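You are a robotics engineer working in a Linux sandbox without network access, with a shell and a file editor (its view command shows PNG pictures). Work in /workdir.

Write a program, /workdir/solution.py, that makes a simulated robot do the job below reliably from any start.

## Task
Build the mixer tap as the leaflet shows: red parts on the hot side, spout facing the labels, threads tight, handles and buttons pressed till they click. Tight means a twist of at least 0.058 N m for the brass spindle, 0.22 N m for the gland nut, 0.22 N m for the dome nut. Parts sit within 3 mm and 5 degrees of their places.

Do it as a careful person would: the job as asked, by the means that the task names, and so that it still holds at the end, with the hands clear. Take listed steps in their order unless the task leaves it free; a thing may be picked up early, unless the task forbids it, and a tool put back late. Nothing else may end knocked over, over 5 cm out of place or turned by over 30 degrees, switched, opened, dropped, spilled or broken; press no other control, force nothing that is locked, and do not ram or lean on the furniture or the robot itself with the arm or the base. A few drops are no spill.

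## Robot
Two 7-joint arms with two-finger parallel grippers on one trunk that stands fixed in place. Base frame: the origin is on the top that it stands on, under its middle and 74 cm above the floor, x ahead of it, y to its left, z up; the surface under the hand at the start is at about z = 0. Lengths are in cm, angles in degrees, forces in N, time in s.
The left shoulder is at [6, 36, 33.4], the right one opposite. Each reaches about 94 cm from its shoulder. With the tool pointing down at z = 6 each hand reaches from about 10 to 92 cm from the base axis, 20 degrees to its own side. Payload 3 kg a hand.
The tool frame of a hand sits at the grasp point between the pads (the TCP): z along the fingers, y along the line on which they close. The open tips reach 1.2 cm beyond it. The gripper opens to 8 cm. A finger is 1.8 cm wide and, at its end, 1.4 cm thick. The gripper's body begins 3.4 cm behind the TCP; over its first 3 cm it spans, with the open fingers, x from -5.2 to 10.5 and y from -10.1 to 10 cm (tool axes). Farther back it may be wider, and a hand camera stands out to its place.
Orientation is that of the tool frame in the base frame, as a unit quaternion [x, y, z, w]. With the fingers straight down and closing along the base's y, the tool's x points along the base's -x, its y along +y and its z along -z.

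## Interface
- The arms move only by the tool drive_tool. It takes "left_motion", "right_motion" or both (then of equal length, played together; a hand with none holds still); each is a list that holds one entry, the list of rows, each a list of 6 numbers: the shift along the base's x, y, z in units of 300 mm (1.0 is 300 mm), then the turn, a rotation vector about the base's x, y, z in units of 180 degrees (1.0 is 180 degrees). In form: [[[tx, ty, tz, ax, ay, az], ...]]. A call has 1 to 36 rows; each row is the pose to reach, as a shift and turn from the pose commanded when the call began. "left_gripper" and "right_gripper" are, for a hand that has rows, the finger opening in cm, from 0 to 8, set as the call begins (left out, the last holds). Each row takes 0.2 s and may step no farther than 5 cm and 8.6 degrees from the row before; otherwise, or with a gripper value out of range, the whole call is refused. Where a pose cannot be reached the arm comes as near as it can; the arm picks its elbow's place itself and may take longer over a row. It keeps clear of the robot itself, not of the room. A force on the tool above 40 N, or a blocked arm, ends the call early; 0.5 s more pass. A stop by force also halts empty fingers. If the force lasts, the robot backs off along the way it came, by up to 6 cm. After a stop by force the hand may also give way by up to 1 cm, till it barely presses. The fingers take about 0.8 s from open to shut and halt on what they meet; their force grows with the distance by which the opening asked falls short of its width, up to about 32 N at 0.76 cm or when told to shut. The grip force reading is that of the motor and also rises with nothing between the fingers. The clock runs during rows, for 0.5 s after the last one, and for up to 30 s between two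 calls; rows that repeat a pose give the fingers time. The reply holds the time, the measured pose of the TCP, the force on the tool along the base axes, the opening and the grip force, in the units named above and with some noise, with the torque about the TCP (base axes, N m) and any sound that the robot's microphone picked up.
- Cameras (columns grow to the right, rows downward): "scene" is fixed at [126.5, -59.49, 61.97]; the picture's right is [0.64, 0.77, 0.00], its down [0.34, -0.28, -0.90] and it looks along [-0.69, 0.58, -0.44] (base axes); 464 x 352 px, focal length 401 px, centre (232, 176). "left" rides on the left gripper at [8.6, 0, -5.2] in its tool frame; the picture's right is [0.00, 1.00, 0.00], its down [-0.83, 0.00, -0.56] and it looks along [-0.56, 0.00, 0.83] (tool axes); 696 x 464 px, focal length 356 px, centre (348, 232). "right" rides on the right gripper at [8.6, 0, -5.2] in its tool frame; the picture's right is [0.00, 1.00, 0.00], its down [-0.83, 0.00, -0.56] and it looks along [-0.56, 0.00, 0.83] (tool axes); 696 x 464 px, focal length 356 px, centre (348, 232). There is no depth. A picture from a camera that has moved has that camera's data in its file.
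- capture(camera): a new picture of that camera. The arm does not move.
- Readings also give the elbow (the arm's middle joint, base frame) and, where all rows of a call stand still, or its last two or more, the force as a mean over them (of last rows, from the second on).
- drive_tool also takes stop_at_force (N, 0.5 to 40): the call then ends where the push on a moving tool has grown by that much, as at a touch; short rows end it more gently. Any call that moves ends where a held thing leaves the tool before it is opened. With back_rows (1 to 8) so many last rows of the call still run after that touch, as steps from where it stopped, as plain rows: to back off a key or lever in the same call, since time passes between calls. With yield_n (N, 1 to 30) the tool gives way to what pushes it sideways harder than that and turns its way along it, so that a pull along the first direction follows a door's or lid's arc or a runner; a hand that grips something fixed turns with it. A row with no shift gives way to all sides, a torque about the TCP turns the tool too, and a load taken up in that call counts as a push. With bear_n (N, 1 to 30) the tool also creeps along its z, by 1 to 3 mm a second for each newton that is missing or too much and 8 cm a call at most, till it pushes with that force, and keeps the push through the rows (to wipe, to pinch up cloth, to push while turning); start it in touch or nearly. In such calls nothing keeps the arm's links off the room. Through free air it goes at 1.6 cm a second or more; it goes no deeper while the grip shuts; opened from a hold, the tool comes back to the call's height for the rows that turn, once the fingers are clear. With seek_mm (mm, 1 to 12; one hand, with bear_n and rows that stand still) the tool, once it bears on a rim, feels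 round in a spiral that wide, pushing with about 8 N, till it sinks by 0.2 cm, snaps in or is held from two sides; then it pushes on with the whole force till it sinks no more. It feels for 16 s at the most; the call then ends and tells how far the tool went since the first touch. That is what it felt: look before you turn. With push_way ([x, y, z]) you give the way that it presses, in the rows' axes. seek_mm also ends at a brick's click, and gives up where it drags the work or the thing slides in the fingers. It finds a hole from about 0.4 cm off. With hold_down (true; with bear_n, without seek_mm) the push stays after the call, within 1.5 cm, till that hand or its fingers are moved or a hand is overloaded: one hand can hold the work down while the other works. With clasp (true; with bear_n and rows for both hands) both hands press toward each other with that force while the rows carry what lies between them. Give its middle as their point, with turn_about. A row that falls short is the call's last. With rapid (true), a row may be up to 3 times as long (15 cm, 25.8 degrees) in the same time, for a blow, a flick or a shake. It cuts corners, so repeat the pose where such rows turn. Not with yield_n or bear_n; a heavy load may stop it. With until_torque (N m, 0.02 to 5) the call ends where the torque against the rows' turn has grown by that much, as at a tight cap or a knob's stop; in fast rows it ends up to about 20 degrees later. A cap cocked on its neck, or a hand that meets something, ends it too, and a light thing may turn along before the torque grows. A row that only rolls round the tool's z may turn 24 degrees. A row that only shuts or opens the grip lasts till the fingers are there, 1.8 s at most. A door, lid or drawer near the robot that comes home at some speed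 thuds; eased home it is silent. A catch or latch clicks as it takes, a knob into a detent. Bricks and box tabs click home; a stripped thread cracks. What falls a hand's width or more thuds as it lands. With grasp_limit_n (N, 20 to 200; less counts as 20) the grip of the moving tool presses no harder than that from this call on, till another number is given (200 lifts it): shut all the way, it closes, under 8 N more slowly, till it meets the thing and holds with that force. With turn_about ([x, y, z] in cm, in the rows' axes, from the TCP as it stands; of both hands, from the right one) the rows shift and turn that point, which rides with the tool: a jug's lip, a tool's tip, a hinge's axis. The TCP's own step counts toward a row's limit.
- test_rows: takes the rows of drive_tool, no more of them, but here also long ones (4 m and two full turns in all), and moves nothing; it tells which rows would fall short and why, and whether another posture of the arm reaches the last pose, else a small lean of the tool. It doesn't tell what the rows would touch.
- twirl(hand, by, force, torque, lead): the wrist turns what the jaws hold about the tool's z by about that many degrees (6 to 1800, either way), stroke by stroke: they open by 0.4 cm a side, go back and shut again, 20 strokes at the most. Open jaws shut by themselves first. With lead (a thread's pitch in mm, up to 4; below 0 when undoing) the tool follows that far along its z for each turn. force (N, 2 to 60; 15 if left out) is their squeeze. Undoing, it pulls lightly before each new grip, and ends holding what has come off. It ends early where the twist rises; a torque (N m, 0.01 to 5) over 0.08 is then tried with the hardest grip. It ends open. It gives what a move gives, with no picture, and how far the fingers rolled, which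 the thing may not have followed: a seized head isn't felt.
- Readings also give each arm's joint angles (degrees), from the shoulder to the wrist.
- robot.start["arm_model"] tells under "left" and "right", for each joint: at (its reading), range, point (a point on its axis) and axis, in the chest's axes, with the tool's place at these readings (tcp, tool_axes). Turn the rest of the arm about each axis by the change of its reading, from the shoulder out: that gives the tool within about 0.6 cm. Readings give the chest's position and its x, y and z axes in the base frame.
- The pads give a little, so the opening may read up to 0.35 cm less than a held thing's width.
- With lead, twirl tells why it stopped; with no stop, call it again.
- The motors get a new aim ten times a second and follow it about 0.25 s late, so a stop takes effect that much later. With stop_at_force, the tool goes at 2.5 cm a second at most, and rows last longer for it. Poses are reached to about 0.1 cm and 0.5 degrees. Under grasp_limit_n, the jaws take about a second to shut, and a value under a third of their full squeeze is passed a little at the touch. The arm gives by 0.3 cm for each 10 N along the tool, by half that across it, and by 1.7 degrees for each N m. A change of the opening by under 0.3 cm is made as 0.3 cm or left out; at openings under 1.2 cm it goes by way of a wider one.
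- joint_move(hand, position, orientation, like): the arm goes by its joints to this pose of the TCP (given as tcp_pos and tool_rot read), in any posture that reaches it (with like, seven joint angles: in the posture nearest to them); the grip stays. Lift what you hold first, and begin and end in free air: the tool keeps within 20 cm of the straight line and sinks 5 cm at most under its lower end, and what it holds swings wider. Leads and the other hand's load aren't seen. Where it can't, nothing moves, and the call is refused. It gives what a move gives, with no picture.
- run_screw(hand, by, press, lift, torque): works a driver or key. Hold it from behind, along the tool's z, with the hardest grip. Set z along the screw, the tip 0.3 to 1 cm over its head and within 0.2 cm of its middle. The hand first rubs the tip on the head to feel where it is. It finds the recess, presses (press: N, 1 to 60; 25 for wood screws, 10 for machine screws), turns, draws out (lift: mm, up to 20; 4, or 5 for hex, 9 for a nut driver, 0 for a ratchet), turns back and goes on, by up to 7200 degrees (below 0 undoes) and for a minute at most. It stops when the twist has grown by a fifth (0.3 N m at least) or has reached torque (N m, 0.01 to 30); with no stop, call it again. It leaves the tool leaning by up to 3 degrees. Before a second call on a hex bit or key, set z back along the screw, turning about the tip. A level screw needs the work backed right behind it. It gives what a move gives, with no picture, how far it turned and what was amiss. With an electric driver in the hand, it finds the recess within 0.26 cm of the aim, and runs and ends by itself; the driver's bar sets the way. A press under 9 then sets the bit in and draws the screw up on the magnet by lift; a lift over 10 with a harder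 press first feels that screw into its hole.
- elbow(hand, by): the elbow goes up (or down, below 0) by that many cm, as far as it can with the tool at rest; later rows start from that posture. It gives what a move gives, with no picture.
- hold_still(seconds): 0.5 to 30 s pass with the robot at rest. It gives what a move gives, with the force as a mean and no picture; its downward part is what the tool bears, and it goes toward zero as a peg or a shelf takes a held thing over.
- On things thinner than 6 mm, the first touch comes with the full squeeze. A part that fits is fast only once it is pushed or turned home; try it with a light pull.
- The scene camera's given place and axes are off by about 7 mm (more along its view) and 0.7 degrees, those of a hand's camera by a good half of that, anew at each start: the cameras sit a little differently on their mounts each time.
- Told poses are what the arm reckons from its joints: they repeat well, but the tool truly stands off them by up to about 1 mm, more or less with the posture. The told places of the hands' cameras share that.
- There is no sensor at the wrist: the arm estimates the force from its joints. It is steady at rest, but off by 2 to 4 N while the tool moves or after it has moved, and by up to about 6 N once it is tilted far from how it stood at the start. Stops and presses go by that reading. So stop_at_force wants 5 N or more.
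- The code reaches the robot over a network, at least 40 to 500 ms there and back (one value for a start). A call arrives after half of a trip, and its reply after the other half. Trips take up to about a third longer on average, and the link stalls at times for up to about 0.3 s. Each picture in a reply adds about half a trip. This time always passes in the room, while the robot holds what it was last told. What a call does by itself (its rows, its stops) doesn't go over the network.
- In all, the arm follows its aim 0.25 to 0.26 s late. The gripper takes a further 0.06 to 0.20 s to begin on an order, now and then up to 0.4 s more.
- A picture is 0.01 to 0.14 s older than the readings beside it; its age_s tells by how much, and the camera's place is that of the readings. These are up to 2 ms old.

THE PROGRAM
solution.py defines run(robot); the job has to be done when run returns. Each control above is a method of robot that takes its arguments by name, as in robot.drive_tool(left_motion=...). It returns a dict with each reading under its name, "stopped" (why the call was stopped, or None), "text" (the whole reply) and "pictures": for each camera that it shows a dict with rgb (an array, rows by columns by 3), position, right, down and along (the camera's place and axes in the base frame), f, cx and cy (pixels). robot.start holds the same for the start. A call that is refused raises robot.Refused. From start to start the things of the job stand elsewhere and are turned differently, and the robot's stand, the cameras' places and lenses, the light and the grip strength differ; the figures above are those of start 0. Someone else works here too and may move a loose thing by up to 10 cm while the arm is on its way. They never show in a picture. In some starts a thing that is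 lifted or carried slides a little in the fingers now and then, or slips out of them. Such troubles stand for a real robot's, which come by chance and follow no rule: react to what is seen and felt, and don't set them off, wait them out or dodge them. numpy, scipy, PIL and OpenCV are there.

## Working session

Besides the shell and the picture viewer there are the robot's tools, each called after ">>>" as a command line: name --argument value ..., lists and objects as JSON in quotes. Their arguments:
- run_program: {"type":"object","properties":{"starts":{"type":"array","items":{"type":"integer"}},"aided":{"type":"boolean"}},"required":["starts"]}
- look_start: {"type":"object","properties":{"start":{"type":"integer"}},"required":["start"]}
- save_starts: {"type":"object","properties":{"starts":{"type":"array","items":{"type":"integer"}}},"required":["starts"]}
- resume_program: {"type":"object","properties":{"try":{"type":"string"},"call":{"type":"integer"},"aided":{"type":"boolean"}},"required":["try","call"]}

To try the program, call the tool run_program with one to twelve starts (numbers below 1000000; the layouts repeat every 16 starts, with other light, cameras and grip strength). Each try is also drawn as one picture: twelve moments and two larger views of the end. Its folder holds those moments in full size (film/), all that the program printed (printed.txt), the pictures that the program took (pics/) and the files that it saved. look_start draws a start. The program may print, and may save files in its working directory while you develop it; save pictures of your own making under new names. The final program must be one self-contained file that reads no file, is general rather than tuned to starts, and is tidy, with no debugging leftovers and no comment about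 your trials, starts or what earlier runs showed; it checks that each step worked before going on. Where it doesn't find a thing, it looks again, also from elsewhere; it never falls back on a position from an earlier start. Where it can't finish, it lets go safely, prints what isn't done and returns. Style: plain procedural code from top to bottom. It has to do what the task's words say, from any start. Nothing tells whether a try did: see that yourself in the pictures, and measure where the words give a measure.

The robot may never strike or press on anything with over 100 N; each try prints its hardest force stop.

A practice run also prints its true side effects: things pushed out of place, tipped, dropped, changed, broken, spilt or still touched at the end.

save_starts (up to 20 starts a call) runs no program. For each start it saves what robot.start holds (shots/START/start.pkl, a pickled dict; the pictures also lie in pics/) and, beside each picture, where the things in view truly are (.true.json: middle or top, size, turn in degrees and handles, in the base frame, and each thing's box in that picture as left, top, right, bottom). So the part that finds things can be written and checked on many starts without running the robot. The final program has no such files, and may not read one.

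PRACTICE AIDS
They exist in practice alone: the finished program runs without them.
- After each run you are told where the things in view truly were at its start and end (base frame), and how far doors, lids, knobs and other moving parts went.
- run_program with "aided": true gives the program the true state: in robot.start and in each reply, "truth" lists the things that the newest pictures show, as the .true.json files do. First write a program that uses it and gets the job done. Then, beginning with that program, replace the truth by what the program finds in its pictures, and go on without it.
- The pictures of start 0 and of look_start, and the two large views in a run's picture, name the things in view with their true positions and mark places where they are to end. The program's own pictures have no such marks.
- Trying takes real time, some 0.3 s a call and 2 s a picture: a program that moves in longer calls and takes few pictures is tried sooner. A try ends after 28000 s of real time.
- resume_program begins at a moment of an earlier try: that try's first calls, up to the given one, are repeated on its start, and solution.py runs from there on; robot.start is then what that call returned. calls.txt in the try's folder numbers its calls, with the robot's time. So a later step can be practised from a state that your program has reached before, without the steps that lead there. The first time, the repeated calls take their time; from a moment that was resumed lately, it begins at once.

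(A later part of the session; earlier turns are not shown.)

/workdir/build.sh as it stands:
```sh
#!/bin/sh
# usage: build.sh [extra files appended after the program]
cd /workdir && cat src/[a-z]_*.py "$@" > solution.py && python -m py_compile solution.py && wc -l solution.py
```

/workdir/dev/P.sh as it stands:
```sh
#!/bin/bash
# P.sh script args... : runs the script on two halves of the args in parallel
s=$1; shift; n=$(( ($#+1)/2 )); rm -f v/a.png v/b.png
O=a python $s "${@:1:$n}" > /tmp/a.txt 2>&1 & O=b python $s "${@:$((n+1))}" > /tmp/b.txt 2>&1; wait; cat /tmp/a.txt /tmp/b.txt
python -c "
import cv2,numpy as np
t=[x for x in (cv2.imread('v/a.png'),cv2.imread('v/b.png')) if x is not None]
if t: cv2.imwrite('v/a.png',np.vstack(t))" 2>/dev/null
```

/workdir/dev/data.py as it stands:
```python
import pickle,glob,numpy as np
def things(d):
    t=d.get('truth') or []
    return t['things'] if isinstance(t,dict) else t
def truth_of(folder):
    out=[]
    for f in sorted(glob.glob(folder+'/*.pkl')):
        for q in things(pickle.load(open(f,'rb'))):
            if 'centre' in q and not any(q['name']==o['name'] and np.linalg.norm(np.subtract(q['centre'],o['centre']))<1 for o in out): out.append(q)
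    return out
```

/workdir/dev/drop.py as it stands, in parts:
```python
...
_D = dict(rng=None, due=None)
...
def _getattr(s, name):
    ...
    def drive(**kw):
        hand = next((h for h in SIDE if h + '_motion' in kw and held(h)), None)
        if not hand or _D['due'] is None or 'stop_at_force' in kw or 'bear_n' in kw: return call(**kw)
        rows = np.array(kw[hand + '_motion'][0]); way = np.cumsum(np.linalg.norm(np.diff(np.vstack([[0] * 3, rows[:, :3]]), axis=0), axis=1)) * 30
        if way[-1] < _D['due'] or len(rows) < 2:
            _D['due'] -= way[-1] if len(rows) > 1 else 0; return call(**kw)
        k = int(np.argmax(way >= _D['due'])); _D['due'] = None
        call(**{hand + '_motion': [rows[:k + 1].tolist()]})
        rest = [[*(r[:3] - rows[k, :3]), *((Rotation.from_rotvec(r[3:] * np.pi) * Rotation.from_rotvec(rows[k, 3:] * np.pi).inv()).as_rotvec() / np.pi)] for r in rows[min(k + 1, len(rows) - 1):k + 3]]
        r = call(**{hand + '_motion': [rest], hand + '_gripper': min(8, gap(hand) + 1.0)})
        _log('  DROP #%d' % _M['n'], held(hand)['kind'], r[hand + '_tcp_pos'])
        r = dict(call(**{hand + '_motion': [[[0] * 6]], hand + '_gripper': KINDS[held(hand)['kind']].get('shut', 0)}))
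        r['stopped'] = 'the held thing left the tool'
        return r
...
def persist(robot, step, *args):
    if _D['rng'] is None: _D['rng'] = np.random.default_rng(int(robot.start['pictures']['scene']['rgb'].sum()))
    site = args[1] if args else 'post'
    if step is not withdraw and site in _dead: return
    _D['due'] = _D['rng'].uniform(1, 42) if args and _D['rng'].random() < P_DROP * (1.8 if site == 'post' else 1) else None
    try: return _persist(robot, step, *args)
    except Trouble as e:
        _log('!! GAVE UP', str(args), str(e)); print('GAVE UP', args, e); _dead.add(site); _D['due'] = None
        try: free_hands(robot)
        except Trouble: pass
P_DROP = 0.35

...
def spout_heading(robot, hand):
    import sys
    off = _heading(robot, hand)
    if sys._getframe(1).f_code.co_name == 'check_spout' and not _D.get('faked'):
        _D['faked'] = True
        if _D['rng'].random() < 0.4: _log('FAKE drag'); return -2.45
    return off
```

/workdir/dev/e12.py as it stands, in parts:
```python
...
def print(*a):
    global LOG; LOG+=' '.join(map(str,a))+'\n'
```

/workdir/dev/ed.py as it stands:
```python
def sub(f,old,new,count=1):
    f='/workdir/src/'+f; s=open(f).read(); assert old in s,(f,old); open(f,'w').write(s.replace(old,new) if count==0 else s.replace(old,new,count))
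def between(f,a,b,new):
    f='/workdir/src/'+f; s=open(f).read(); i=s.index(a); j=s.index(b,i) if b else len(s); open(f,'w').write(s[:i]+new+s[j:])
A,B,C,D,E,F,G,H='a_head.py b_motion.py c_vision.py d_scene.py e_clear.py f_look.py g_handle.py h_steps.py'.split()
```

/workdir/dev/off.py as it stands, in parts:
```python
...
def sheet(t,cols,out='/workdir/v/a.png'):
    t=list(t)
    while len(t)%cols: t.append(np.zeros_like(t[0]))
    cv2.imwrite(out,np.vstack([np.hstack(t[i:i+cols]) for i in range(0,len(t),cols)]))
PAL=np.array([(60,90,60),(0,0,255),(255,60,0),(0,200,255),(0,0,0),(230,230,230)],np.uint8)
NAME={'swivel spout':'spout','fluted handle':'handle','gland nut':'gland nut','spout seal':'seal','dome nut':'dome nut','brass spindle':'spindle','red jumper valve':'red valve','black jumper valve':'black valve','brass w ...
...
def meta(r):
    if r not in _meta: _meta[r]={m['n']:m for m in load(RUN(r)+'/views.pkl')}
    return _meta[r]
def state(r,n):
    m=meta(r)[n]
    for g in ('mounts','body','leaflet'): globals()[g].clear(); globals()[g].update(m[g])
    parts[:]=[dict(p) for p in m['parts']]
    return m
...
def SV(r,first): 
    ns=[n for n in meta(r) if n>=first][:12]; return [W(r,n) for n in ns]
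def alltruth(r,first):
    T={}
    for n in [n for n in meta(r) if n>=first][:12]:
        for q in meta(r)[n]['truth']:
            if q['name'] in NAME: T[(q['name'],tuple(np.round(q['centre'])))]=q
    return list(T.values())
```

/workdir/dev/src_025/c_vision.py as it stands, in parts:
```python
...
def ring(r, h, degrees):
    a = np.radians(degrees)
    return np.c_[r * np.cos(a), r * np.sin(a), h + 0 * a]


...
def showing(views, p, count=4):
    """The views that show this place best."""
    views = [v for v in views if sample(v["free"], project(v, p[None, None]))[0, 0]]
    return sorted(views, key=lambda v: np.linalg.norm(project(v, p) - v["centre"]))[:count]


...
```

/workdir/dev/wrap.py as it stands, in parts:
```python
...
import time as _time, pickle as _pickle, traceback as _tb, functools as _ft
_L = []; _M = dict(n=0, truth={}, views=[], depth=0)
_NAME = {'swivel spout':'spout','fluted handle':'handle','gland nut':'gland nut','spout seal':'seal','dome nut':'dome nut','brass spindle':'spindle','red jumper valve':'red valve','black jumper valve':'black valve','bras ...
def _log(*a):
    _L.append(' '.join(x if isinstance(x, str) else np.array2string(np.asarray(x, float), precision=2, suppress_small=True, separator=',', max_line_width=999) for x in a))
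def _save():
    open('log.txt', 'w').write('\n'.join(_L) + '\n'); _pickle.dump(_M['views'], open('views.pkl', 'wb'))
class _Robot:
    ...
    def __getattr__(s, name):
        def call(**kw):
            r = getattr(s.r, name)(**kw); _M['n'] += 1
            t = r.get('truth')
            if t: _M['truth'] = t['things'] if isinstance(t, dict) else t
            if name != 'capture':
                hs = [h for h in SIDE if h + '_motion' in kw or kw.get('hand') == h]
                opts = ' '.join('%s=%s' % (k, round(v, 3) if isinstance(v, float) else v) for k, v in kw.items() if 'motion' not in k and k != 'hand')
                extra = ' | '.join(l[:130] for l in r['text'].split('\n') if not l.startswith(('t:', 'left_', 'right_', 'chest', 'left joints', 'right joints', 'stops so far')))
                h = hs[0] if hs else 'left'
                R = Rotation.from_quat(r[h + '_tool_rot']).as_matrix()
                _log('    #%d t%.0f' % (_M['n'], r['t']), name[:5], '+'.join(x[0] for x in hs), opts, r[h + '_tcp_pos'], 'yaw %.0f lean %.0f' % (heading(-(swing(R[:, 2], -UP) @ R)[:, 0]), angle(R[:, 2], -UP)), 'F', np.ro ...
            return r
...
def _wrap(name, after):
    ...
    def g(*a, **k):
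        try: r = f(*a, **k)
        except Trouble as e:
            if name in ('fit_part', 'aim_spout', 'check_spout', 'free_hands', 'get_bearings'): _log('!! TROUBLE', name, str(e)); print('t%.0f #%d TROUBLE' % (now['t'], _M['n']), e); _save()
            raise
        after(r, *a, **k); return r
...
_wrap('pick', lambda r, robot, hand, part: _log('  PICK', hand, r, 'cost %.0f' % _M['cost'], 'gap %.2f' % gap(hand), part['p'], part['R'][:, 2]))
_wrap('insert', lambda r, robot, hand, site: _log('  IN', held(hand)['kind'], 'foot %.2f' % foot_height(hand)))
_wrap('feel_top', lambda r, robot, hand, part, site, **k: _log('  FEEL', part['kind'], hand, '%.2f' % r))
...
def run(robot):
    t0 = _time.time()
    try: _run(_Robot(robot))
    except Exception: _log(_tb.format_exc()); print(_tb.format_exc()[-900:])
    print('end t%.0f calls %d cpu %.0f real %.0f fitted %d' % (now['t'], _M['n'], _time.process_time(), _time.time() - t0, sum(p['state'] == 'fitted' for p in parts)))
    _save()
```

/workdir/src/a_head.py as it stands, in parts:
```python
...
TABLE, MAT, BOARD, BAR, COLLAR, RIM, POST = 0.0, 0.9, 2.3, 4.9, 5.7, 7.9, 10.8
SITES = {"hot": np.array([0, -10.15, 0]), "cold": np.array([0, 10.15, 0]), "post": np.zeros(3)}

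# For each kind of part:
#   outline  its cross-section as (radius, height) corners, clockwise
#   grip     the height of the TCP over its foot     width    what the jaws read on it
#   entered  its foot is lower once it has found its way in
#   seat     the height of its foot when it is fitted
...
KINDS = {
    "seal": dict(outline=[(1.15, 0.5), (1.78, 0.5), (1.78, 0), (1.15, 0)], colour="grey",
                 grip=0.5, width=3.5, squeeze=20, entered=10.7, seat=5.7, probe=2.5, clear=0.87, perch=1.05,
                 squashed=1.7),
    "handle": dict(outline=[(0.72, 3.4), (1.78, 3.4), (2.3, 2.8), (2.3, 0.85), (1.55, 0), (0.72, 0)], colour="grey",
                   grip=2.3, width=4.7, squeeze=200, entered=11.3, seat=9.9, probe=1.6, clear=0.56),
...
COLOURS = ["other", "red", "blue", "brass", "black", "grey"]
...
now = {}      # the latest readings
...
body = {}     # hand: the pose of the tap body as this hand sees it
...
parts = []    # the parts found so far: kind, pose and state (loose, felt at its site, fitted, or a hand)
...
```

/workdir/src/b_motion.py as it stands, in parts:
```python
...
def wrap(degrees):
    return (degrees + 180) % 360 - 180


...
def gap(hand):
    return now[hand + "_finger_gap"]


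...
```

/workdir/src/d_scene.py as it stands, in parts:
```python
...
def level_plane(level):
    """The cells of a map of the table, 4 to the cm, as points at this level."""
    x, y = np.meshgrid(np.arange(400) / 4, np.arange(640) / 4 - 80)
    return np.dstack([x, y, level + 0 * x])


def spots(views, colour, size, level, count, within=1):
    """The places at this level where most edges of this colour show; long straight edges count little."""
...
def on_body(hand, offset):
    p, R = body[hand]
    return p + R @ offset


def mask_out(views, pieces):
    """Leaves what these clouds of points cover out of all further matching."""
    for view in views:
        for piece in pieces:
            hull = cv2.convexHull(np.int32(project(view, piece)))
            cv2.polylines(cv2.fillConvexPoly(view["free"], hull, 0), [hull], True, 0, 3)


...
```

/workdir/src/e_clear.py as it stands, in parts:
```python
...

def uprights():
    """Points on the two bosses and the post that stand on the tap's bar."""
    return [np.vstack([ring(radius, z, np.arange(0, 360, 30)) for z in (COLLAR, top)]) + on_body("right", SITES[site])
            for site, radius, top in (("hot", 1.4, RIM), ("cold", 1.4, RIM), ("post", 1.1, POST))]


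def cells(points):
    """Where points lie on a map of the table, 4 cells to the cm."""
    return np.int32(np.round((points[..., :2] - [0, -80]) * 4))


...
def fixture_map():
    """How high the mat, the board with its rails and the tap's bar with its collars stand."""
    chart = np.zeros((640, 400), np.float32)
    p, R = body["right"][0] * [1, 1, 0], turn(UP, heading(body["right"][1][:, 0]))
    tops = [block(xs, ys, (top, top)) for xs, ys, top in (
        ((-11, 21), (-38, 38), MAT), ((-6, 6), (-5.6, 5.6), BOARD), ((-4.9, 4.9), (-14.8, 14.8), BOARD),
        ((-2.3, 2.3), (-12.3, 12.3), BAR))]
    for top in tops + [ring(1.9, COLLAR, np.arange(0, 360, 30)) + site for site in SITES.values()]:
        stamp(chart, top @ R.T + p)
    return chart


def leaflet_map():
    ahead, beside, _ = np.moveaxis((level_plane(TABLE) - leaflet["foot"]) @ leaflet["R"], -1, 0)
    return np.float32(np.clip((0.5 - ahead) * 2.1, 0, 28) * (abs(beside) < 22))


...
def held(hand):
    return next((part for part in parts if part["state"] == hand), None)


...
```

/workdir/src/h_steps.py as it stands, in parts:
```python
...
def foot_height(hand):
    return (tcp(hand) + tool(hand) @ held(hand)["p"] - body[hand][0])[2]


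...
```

View /workdir/v/a.png

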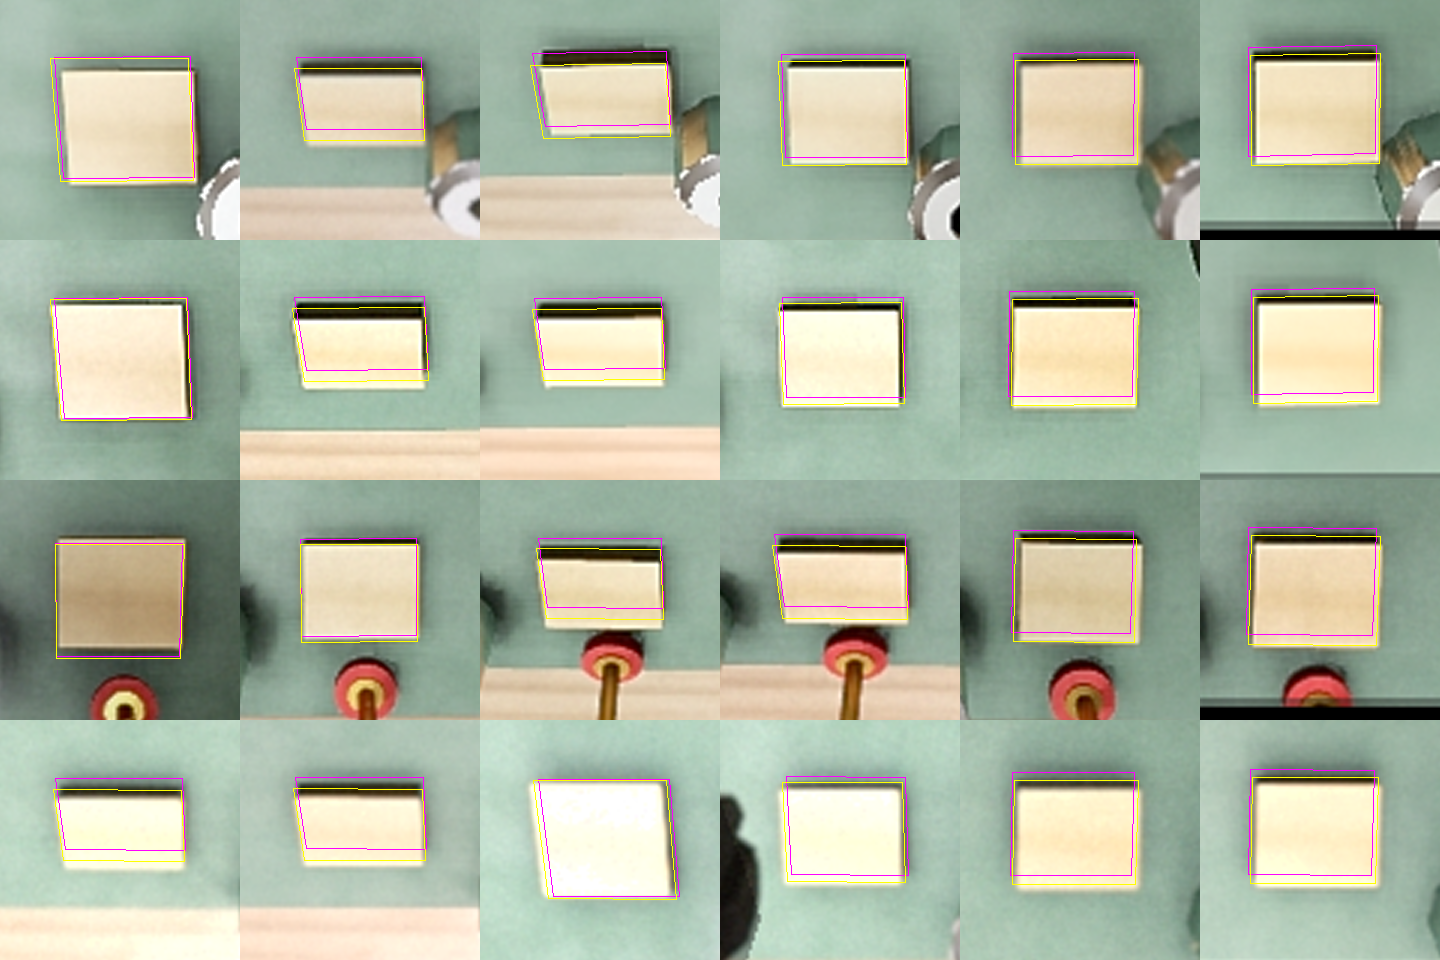

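```bash
cd /workdir; cat > /tmp/q.py <<'E'
exec(open('dev/off.py').read())
r='023_54'; S=SV(r,1); n=[n for n in meta(r) if meta(r)[n]['parts']][0]; state(r,n); print(tints); parts.clear()
x, y, _ = np.moveaxis((level_plane(0) - body["right"][0]) @ body["right"][1], -1, 0)
area = (abs(x - 4) < 24) & (abs(y) < 50) & (leaflet_map() < 3)
print(np.array(spots(S,'brass',0.9,fixture_map()+1.3,24,area))[:,:2].tolist())
V_=showing(S,np.array([71.8,18,1.4]),2)+showing(S,np.array([60,-45,1.4]),1)
sheet([cv2.resize(x,(522,348)) for x in [np.uint8(np.minimum(v['rgb'],255)[:,:,::-1]) for v in V_]+[PAL[v['colours']] for v in V_]],3)
E
python /tmp/q.py
```

```text
{'left': array([1.01, 1.  , 1.02]), 'right': array([1.04, 1.  , 1.06])}
[[50.75, -7.25], [50.75, 36.75], [67.0, -33.25], [50.75, -15.75], [38.0, 37.0], [50.5, -5.0], [50.25, 3.75], [44.75, 36.75], [40.25, 37.25], [50.75, 44.0], [42.5, 36.25], [33.75, 42.25], [37.75, 43.0], [44.0, 41.5], [42.5, 39.75], [47.0, 37.25], [35.25, 44.0], [67.5, 21.5], [45.75, 44.0], [40.0, 43.25], [38.0, 40.75], [51.0, -18.0], [46.25, 41.75], [48.0, 43.75]]
```

View /workdir/v/a.png

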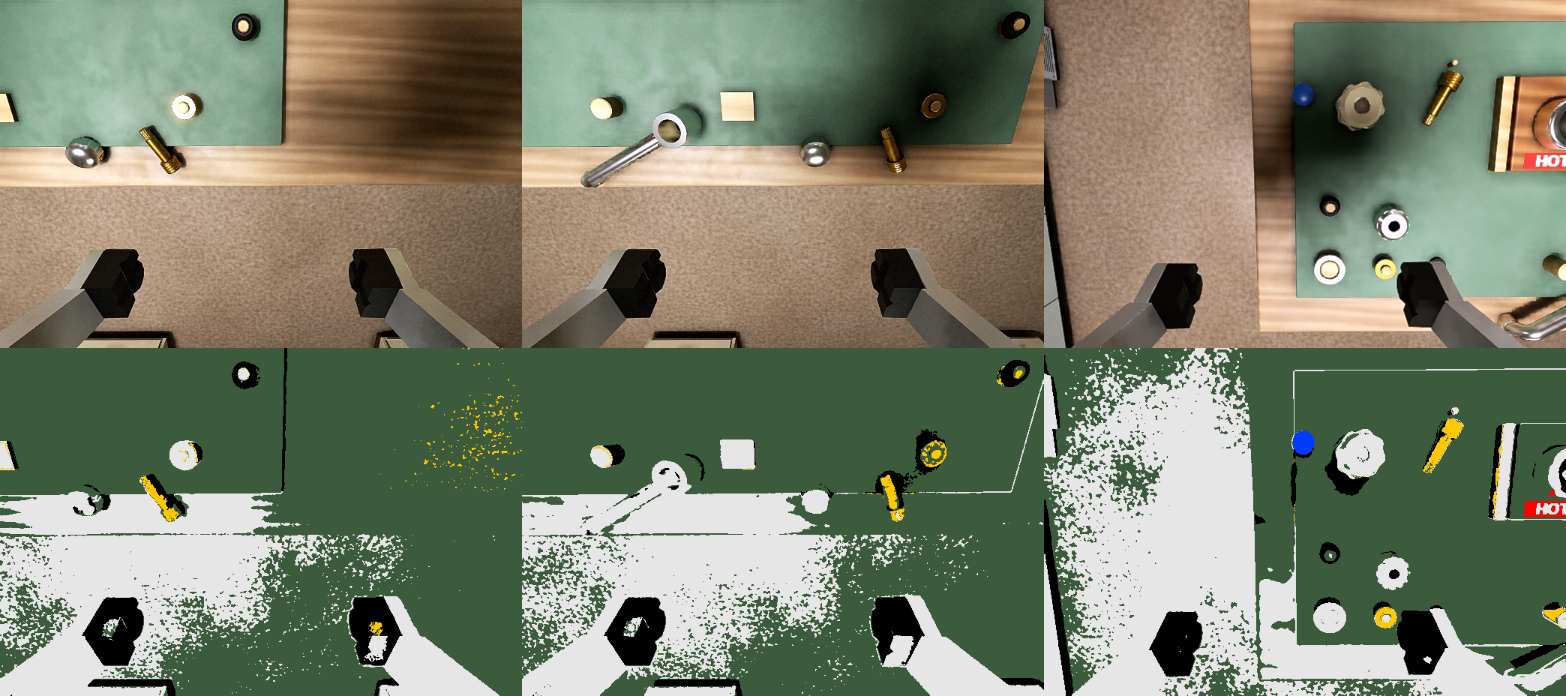

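```bash
cd /workdir; cat > /tmp/e2.py <<'E'
exec(open('dev/ed.py').read())
sub(A,'''"post": np.zeros(3)}
''','''"post": np.zeros(3)}

# The fittings of the mat, from the tap body: pegs as (x, y, radius, top), and a flat pad as (xs, ys, top).
PEGS = [(16.6, -7.0, 1.05, 3.1), (-6.4, 21.0, 0.3, 2.2), (-6.4, -21.0, 0.3, 2.2)]
PAD = ((15.0, 18.2), (4.95, 8.55), 1.55)
''')
sub(E,"((-2.3, 2.3), (-12.3, 12.3), BAR))]","((-2.3, 2.3), (-12.3, 12.3), BAR), PAD)]")
between(E,'def uprights','def cells','''def uprights():
    """Points on the two bosses and the post of the tap, and on the pegs of the mat."""
    pins = [(*SITES[site][:2], radius, top, COLLAR)
            for site, radius, top in (("hot", 1.4, RIM), ("cold", 1.4, RIM), ("post", 1.1, POST))]
    return [np.vstack([ring(radius, z, np.arange(0, 360, 30)) for z in (foot, top)]) + on_body("right", (x, y, 0))
            for x, y, radius, top, foot in pins + [(*peg, MAT) for peg in PEGS]]


''')
sub(D,'''    area = (abs(x - 4) < 24) & (abs(y) < 50) & (leaflet_map() < 3)
''','''    area = (abs(x - 4) < 24) * (leaflet_map() < 3) * np.interp(abs(y), [39, 41, 50, 51], [1, 0.2, 0.2, 0])
    (x0, x1), (y0, y1), top = PAD
    corners = [[on_body("right", (a, b, z)) for z in (MAT, top)] for a, b in ((x0, y0), (x1, y0), (x1, y1), (x0, y1))]
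    mask_out(views, [np.vstack([corners[k - 1], corners[k]]) for k in range(4)])
''')
E
python /tmp/e2.py; cat > /tmp/q.py <<'E'
exec(open('dev/off.py').read())
for r in sys.argv[1:]:
  S=SV(r,1); n=[n for n in meta(r) if meta(r)[n]['parts']][0]; state(r,n); parts.clear(); T=alltruth(r,1)
  x, y, _ = np.moveaxis((level_plane(0) - body["right"][0]) @ body["right"][1], -1, 0)
  area = (abs(x - 4) < 24) * (leaflet_map() < 3) * np.interp(abs(y), [39, 41, 50, 51], [1, 0.2, 0.2, 0])
  mask_out(S, uprights()); out=[]
  for c in COLOURS[1:]:
    sp=np.array(spots(S,c,0.9,fixture_map()+1.3,60,area))
    rk=[]
    for q in T:
        if KINDS[NAME[q['name']]]['colour']==c and 'spout' != NAME[q['name']]:
            k=np.nonzero(np.linalg.norm((sp-q['centre'])[:,:2],axis=1)<(2.6 if 'spindle' in q['name'] else 1.6))[0]; rk.append(int(k[0]) if len(k) else 99)
    out.append('%s(%d) %s'%(c,len(sp),sorted(rk)))
  print(r,*out)
E
OMP_NUM_THREADS=1 dev/P.sh /tmp/q.py 023_49 023_50 023_51 023_52 023_53 023_54 023_55 023_56 023_57 023_58 023_60 023_61
```

```text
023_49 red(22) [0, 3] blue(17) [0] brass(60) [0, 1, 2, 3] black(60) [0, 1, 2] grey(60) [0, 1, 2, 3, 8, 12]
023_50 red(24) [0, 3] blue(16) [0] brass(60) [0, 1, 2, 3] black(60) [0, 1, 3] grey(60) [0, 1, 2, 7, 8, 15]
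023_51 red(22) [0, 3] blue(16) [0] brass(60) [0, 1, 2, 3] black(60) [0, 1, 4] grey(60) [0, 1, 2, 3, 11, 14]
023_52 red(24) [0, 2] blue(14) [0] brass(60) [0, 1, 2, 3] black(60) [0, 1, 2] grey(60) [0, 1, 2, 4, 9, 18]
023_53 red(22) [0, 3] blue(18) [0] brass(60) [0, 1, 2, 3] black(60) [0, 1, 3] grey(60) [0, 1, 2, 3, 5, 11]
023_54 red(22) [0, 3] blue(17) [0] brass(60) [0, 1, 2, 3] black(60) [0, 1, 2] grey(60) [0, 1, 2, 5, 7, 11]
023_55 red(22) [0, 3] blue(17) [0] brass(60) [0, 1, 2, 3] black(60) [0, 1, 2] grey(60) [0, 1, 3, 9, 11, 12]
023_56 red(22) [0, 3] blue(16) [0] brass(60) [0, 1, 2, 3] black(60) [0, 1, 2] grey(60) [0, 1, 2, 3, 4, 12]
023_57 red(22) [0, 3] blue(16) [0] brass(60) [0, 1, 2, 3] black(60) [0, 1, 6] grey(60) [0, 1, 2, 3, 7, 9]
023_58 red(22) [0, 3] blue(18) [0] brass(60) [0, 1, 2, 3] black(60) [0, 1, 3] grey(60) [0, 1, 2, 4, 9, 23]
023_60 red(22) [0, 3] blue(17) [0] brass(60) [0, 1, 2, 3] black(60) [0, 1, 3] grey(60) [0, 1, 2, 5, 8, 13]
023_61 red(23) [0, 2] blue(15) [2] brass(60) [0, 1, 2, 3] black(60) [0, 1, 2] grey(60) [0, 1, 2, 3, 6, 16]
```

```bash
cd /workdir; python - <<'E'
s=open('dev/wrap.py').read()
s=s.replace("; print('t%.0f #%d TROUBLE' % (now['t'], _M['n']), e); _save()","; _M.setdefault('tr', []).append('#%d %s' % (_M['n'], e)); _save()")
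s=s.replace("""_wrap('insert', lambda r, robot, hand, site: _log('  IN', held(hand)['kind'], 'foot %.2f' % foot_height(hand)))""","""_wrap('insert', lambda r, robot, hand, site: _log('  IN', held(hand)['kind'], 'foot %.2f' % foot_height(hand)) if held(hand) else _log('  RELEASED'))""")
s=s.replace("""            r = getattr(s.r, name)(**kw); _M['n'] += 1
""","""            if now.get('t', 0) > _CAP[0] or _time.process_time() > _CAP[1]: raise KeyboardInterrupt('dev cap')
            r = getattr(s.r, name)(**kw); _M['n'] += 1
""")
s=s.replace("_L = []; ","_CAP = [2700, 700]; _L = []; ")
s=s.replace("""    except Exception: _log(_tb.format_exc()); print(_tb.format_exc()[-900:])
""","""    except KeyboardInterrupt: print('dev cap')
    except Exception: _log(_tb.format_exc()); print(_tb.format_exc()[-600:])
    print('troubles', len(_M.get('tr', [])), _M.get('tr', [])[:3])
""")
open('dev/wrap.py','w').write(s)
s=open('dev/drop.py').read()
s=s.replace("KINDS[held(hand)['kind']].get('shut', 0)","0").replace("_D['rng'].uniform(1, 42)","(_D['rng'].uniform(4, 16) if _D['rng'].random() < 0.75 else _D['rng'].uniform(16, 40))")
s=s.replace("P_DROP = 0.35","P_DROP = 0.25; _CAP[:] = 3300, 900")
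s=s.replace("site = args[1] if args else 'post'","site = args[1] if step is fit_part else 'post'").replace("if args and _D['rng']","if step is fit_part and _D['rng']")
s=s.replace("min(8, gap(hand) + 1.0)","min(8, max(gap(hand), KINDS[held(hand)['kind']]['width'] if 'squashed' in KINDS[held(hand)['kind']] else 0) + 1.0)")
s+='''    
'''
s=s.replace("""    return off
""","""    if sys._getframe(1).f_code.co_name == 'aim_spout' and sys._getframe(1).f_locals['near'] > 2 and not _D.get('faked2'):
        _D['faked2'] = True
        if _D['rng'].random() < 0.4: _log('FAKE knock'); return off + 3.5
    return off
""")
open('dev/drop.py','w').write(s)
E
./build.sh dev/wrap.py dev/drop.py; ./build.sh dev/wrap.py
```

```text
1640 solution.py
1591 solution.py
```

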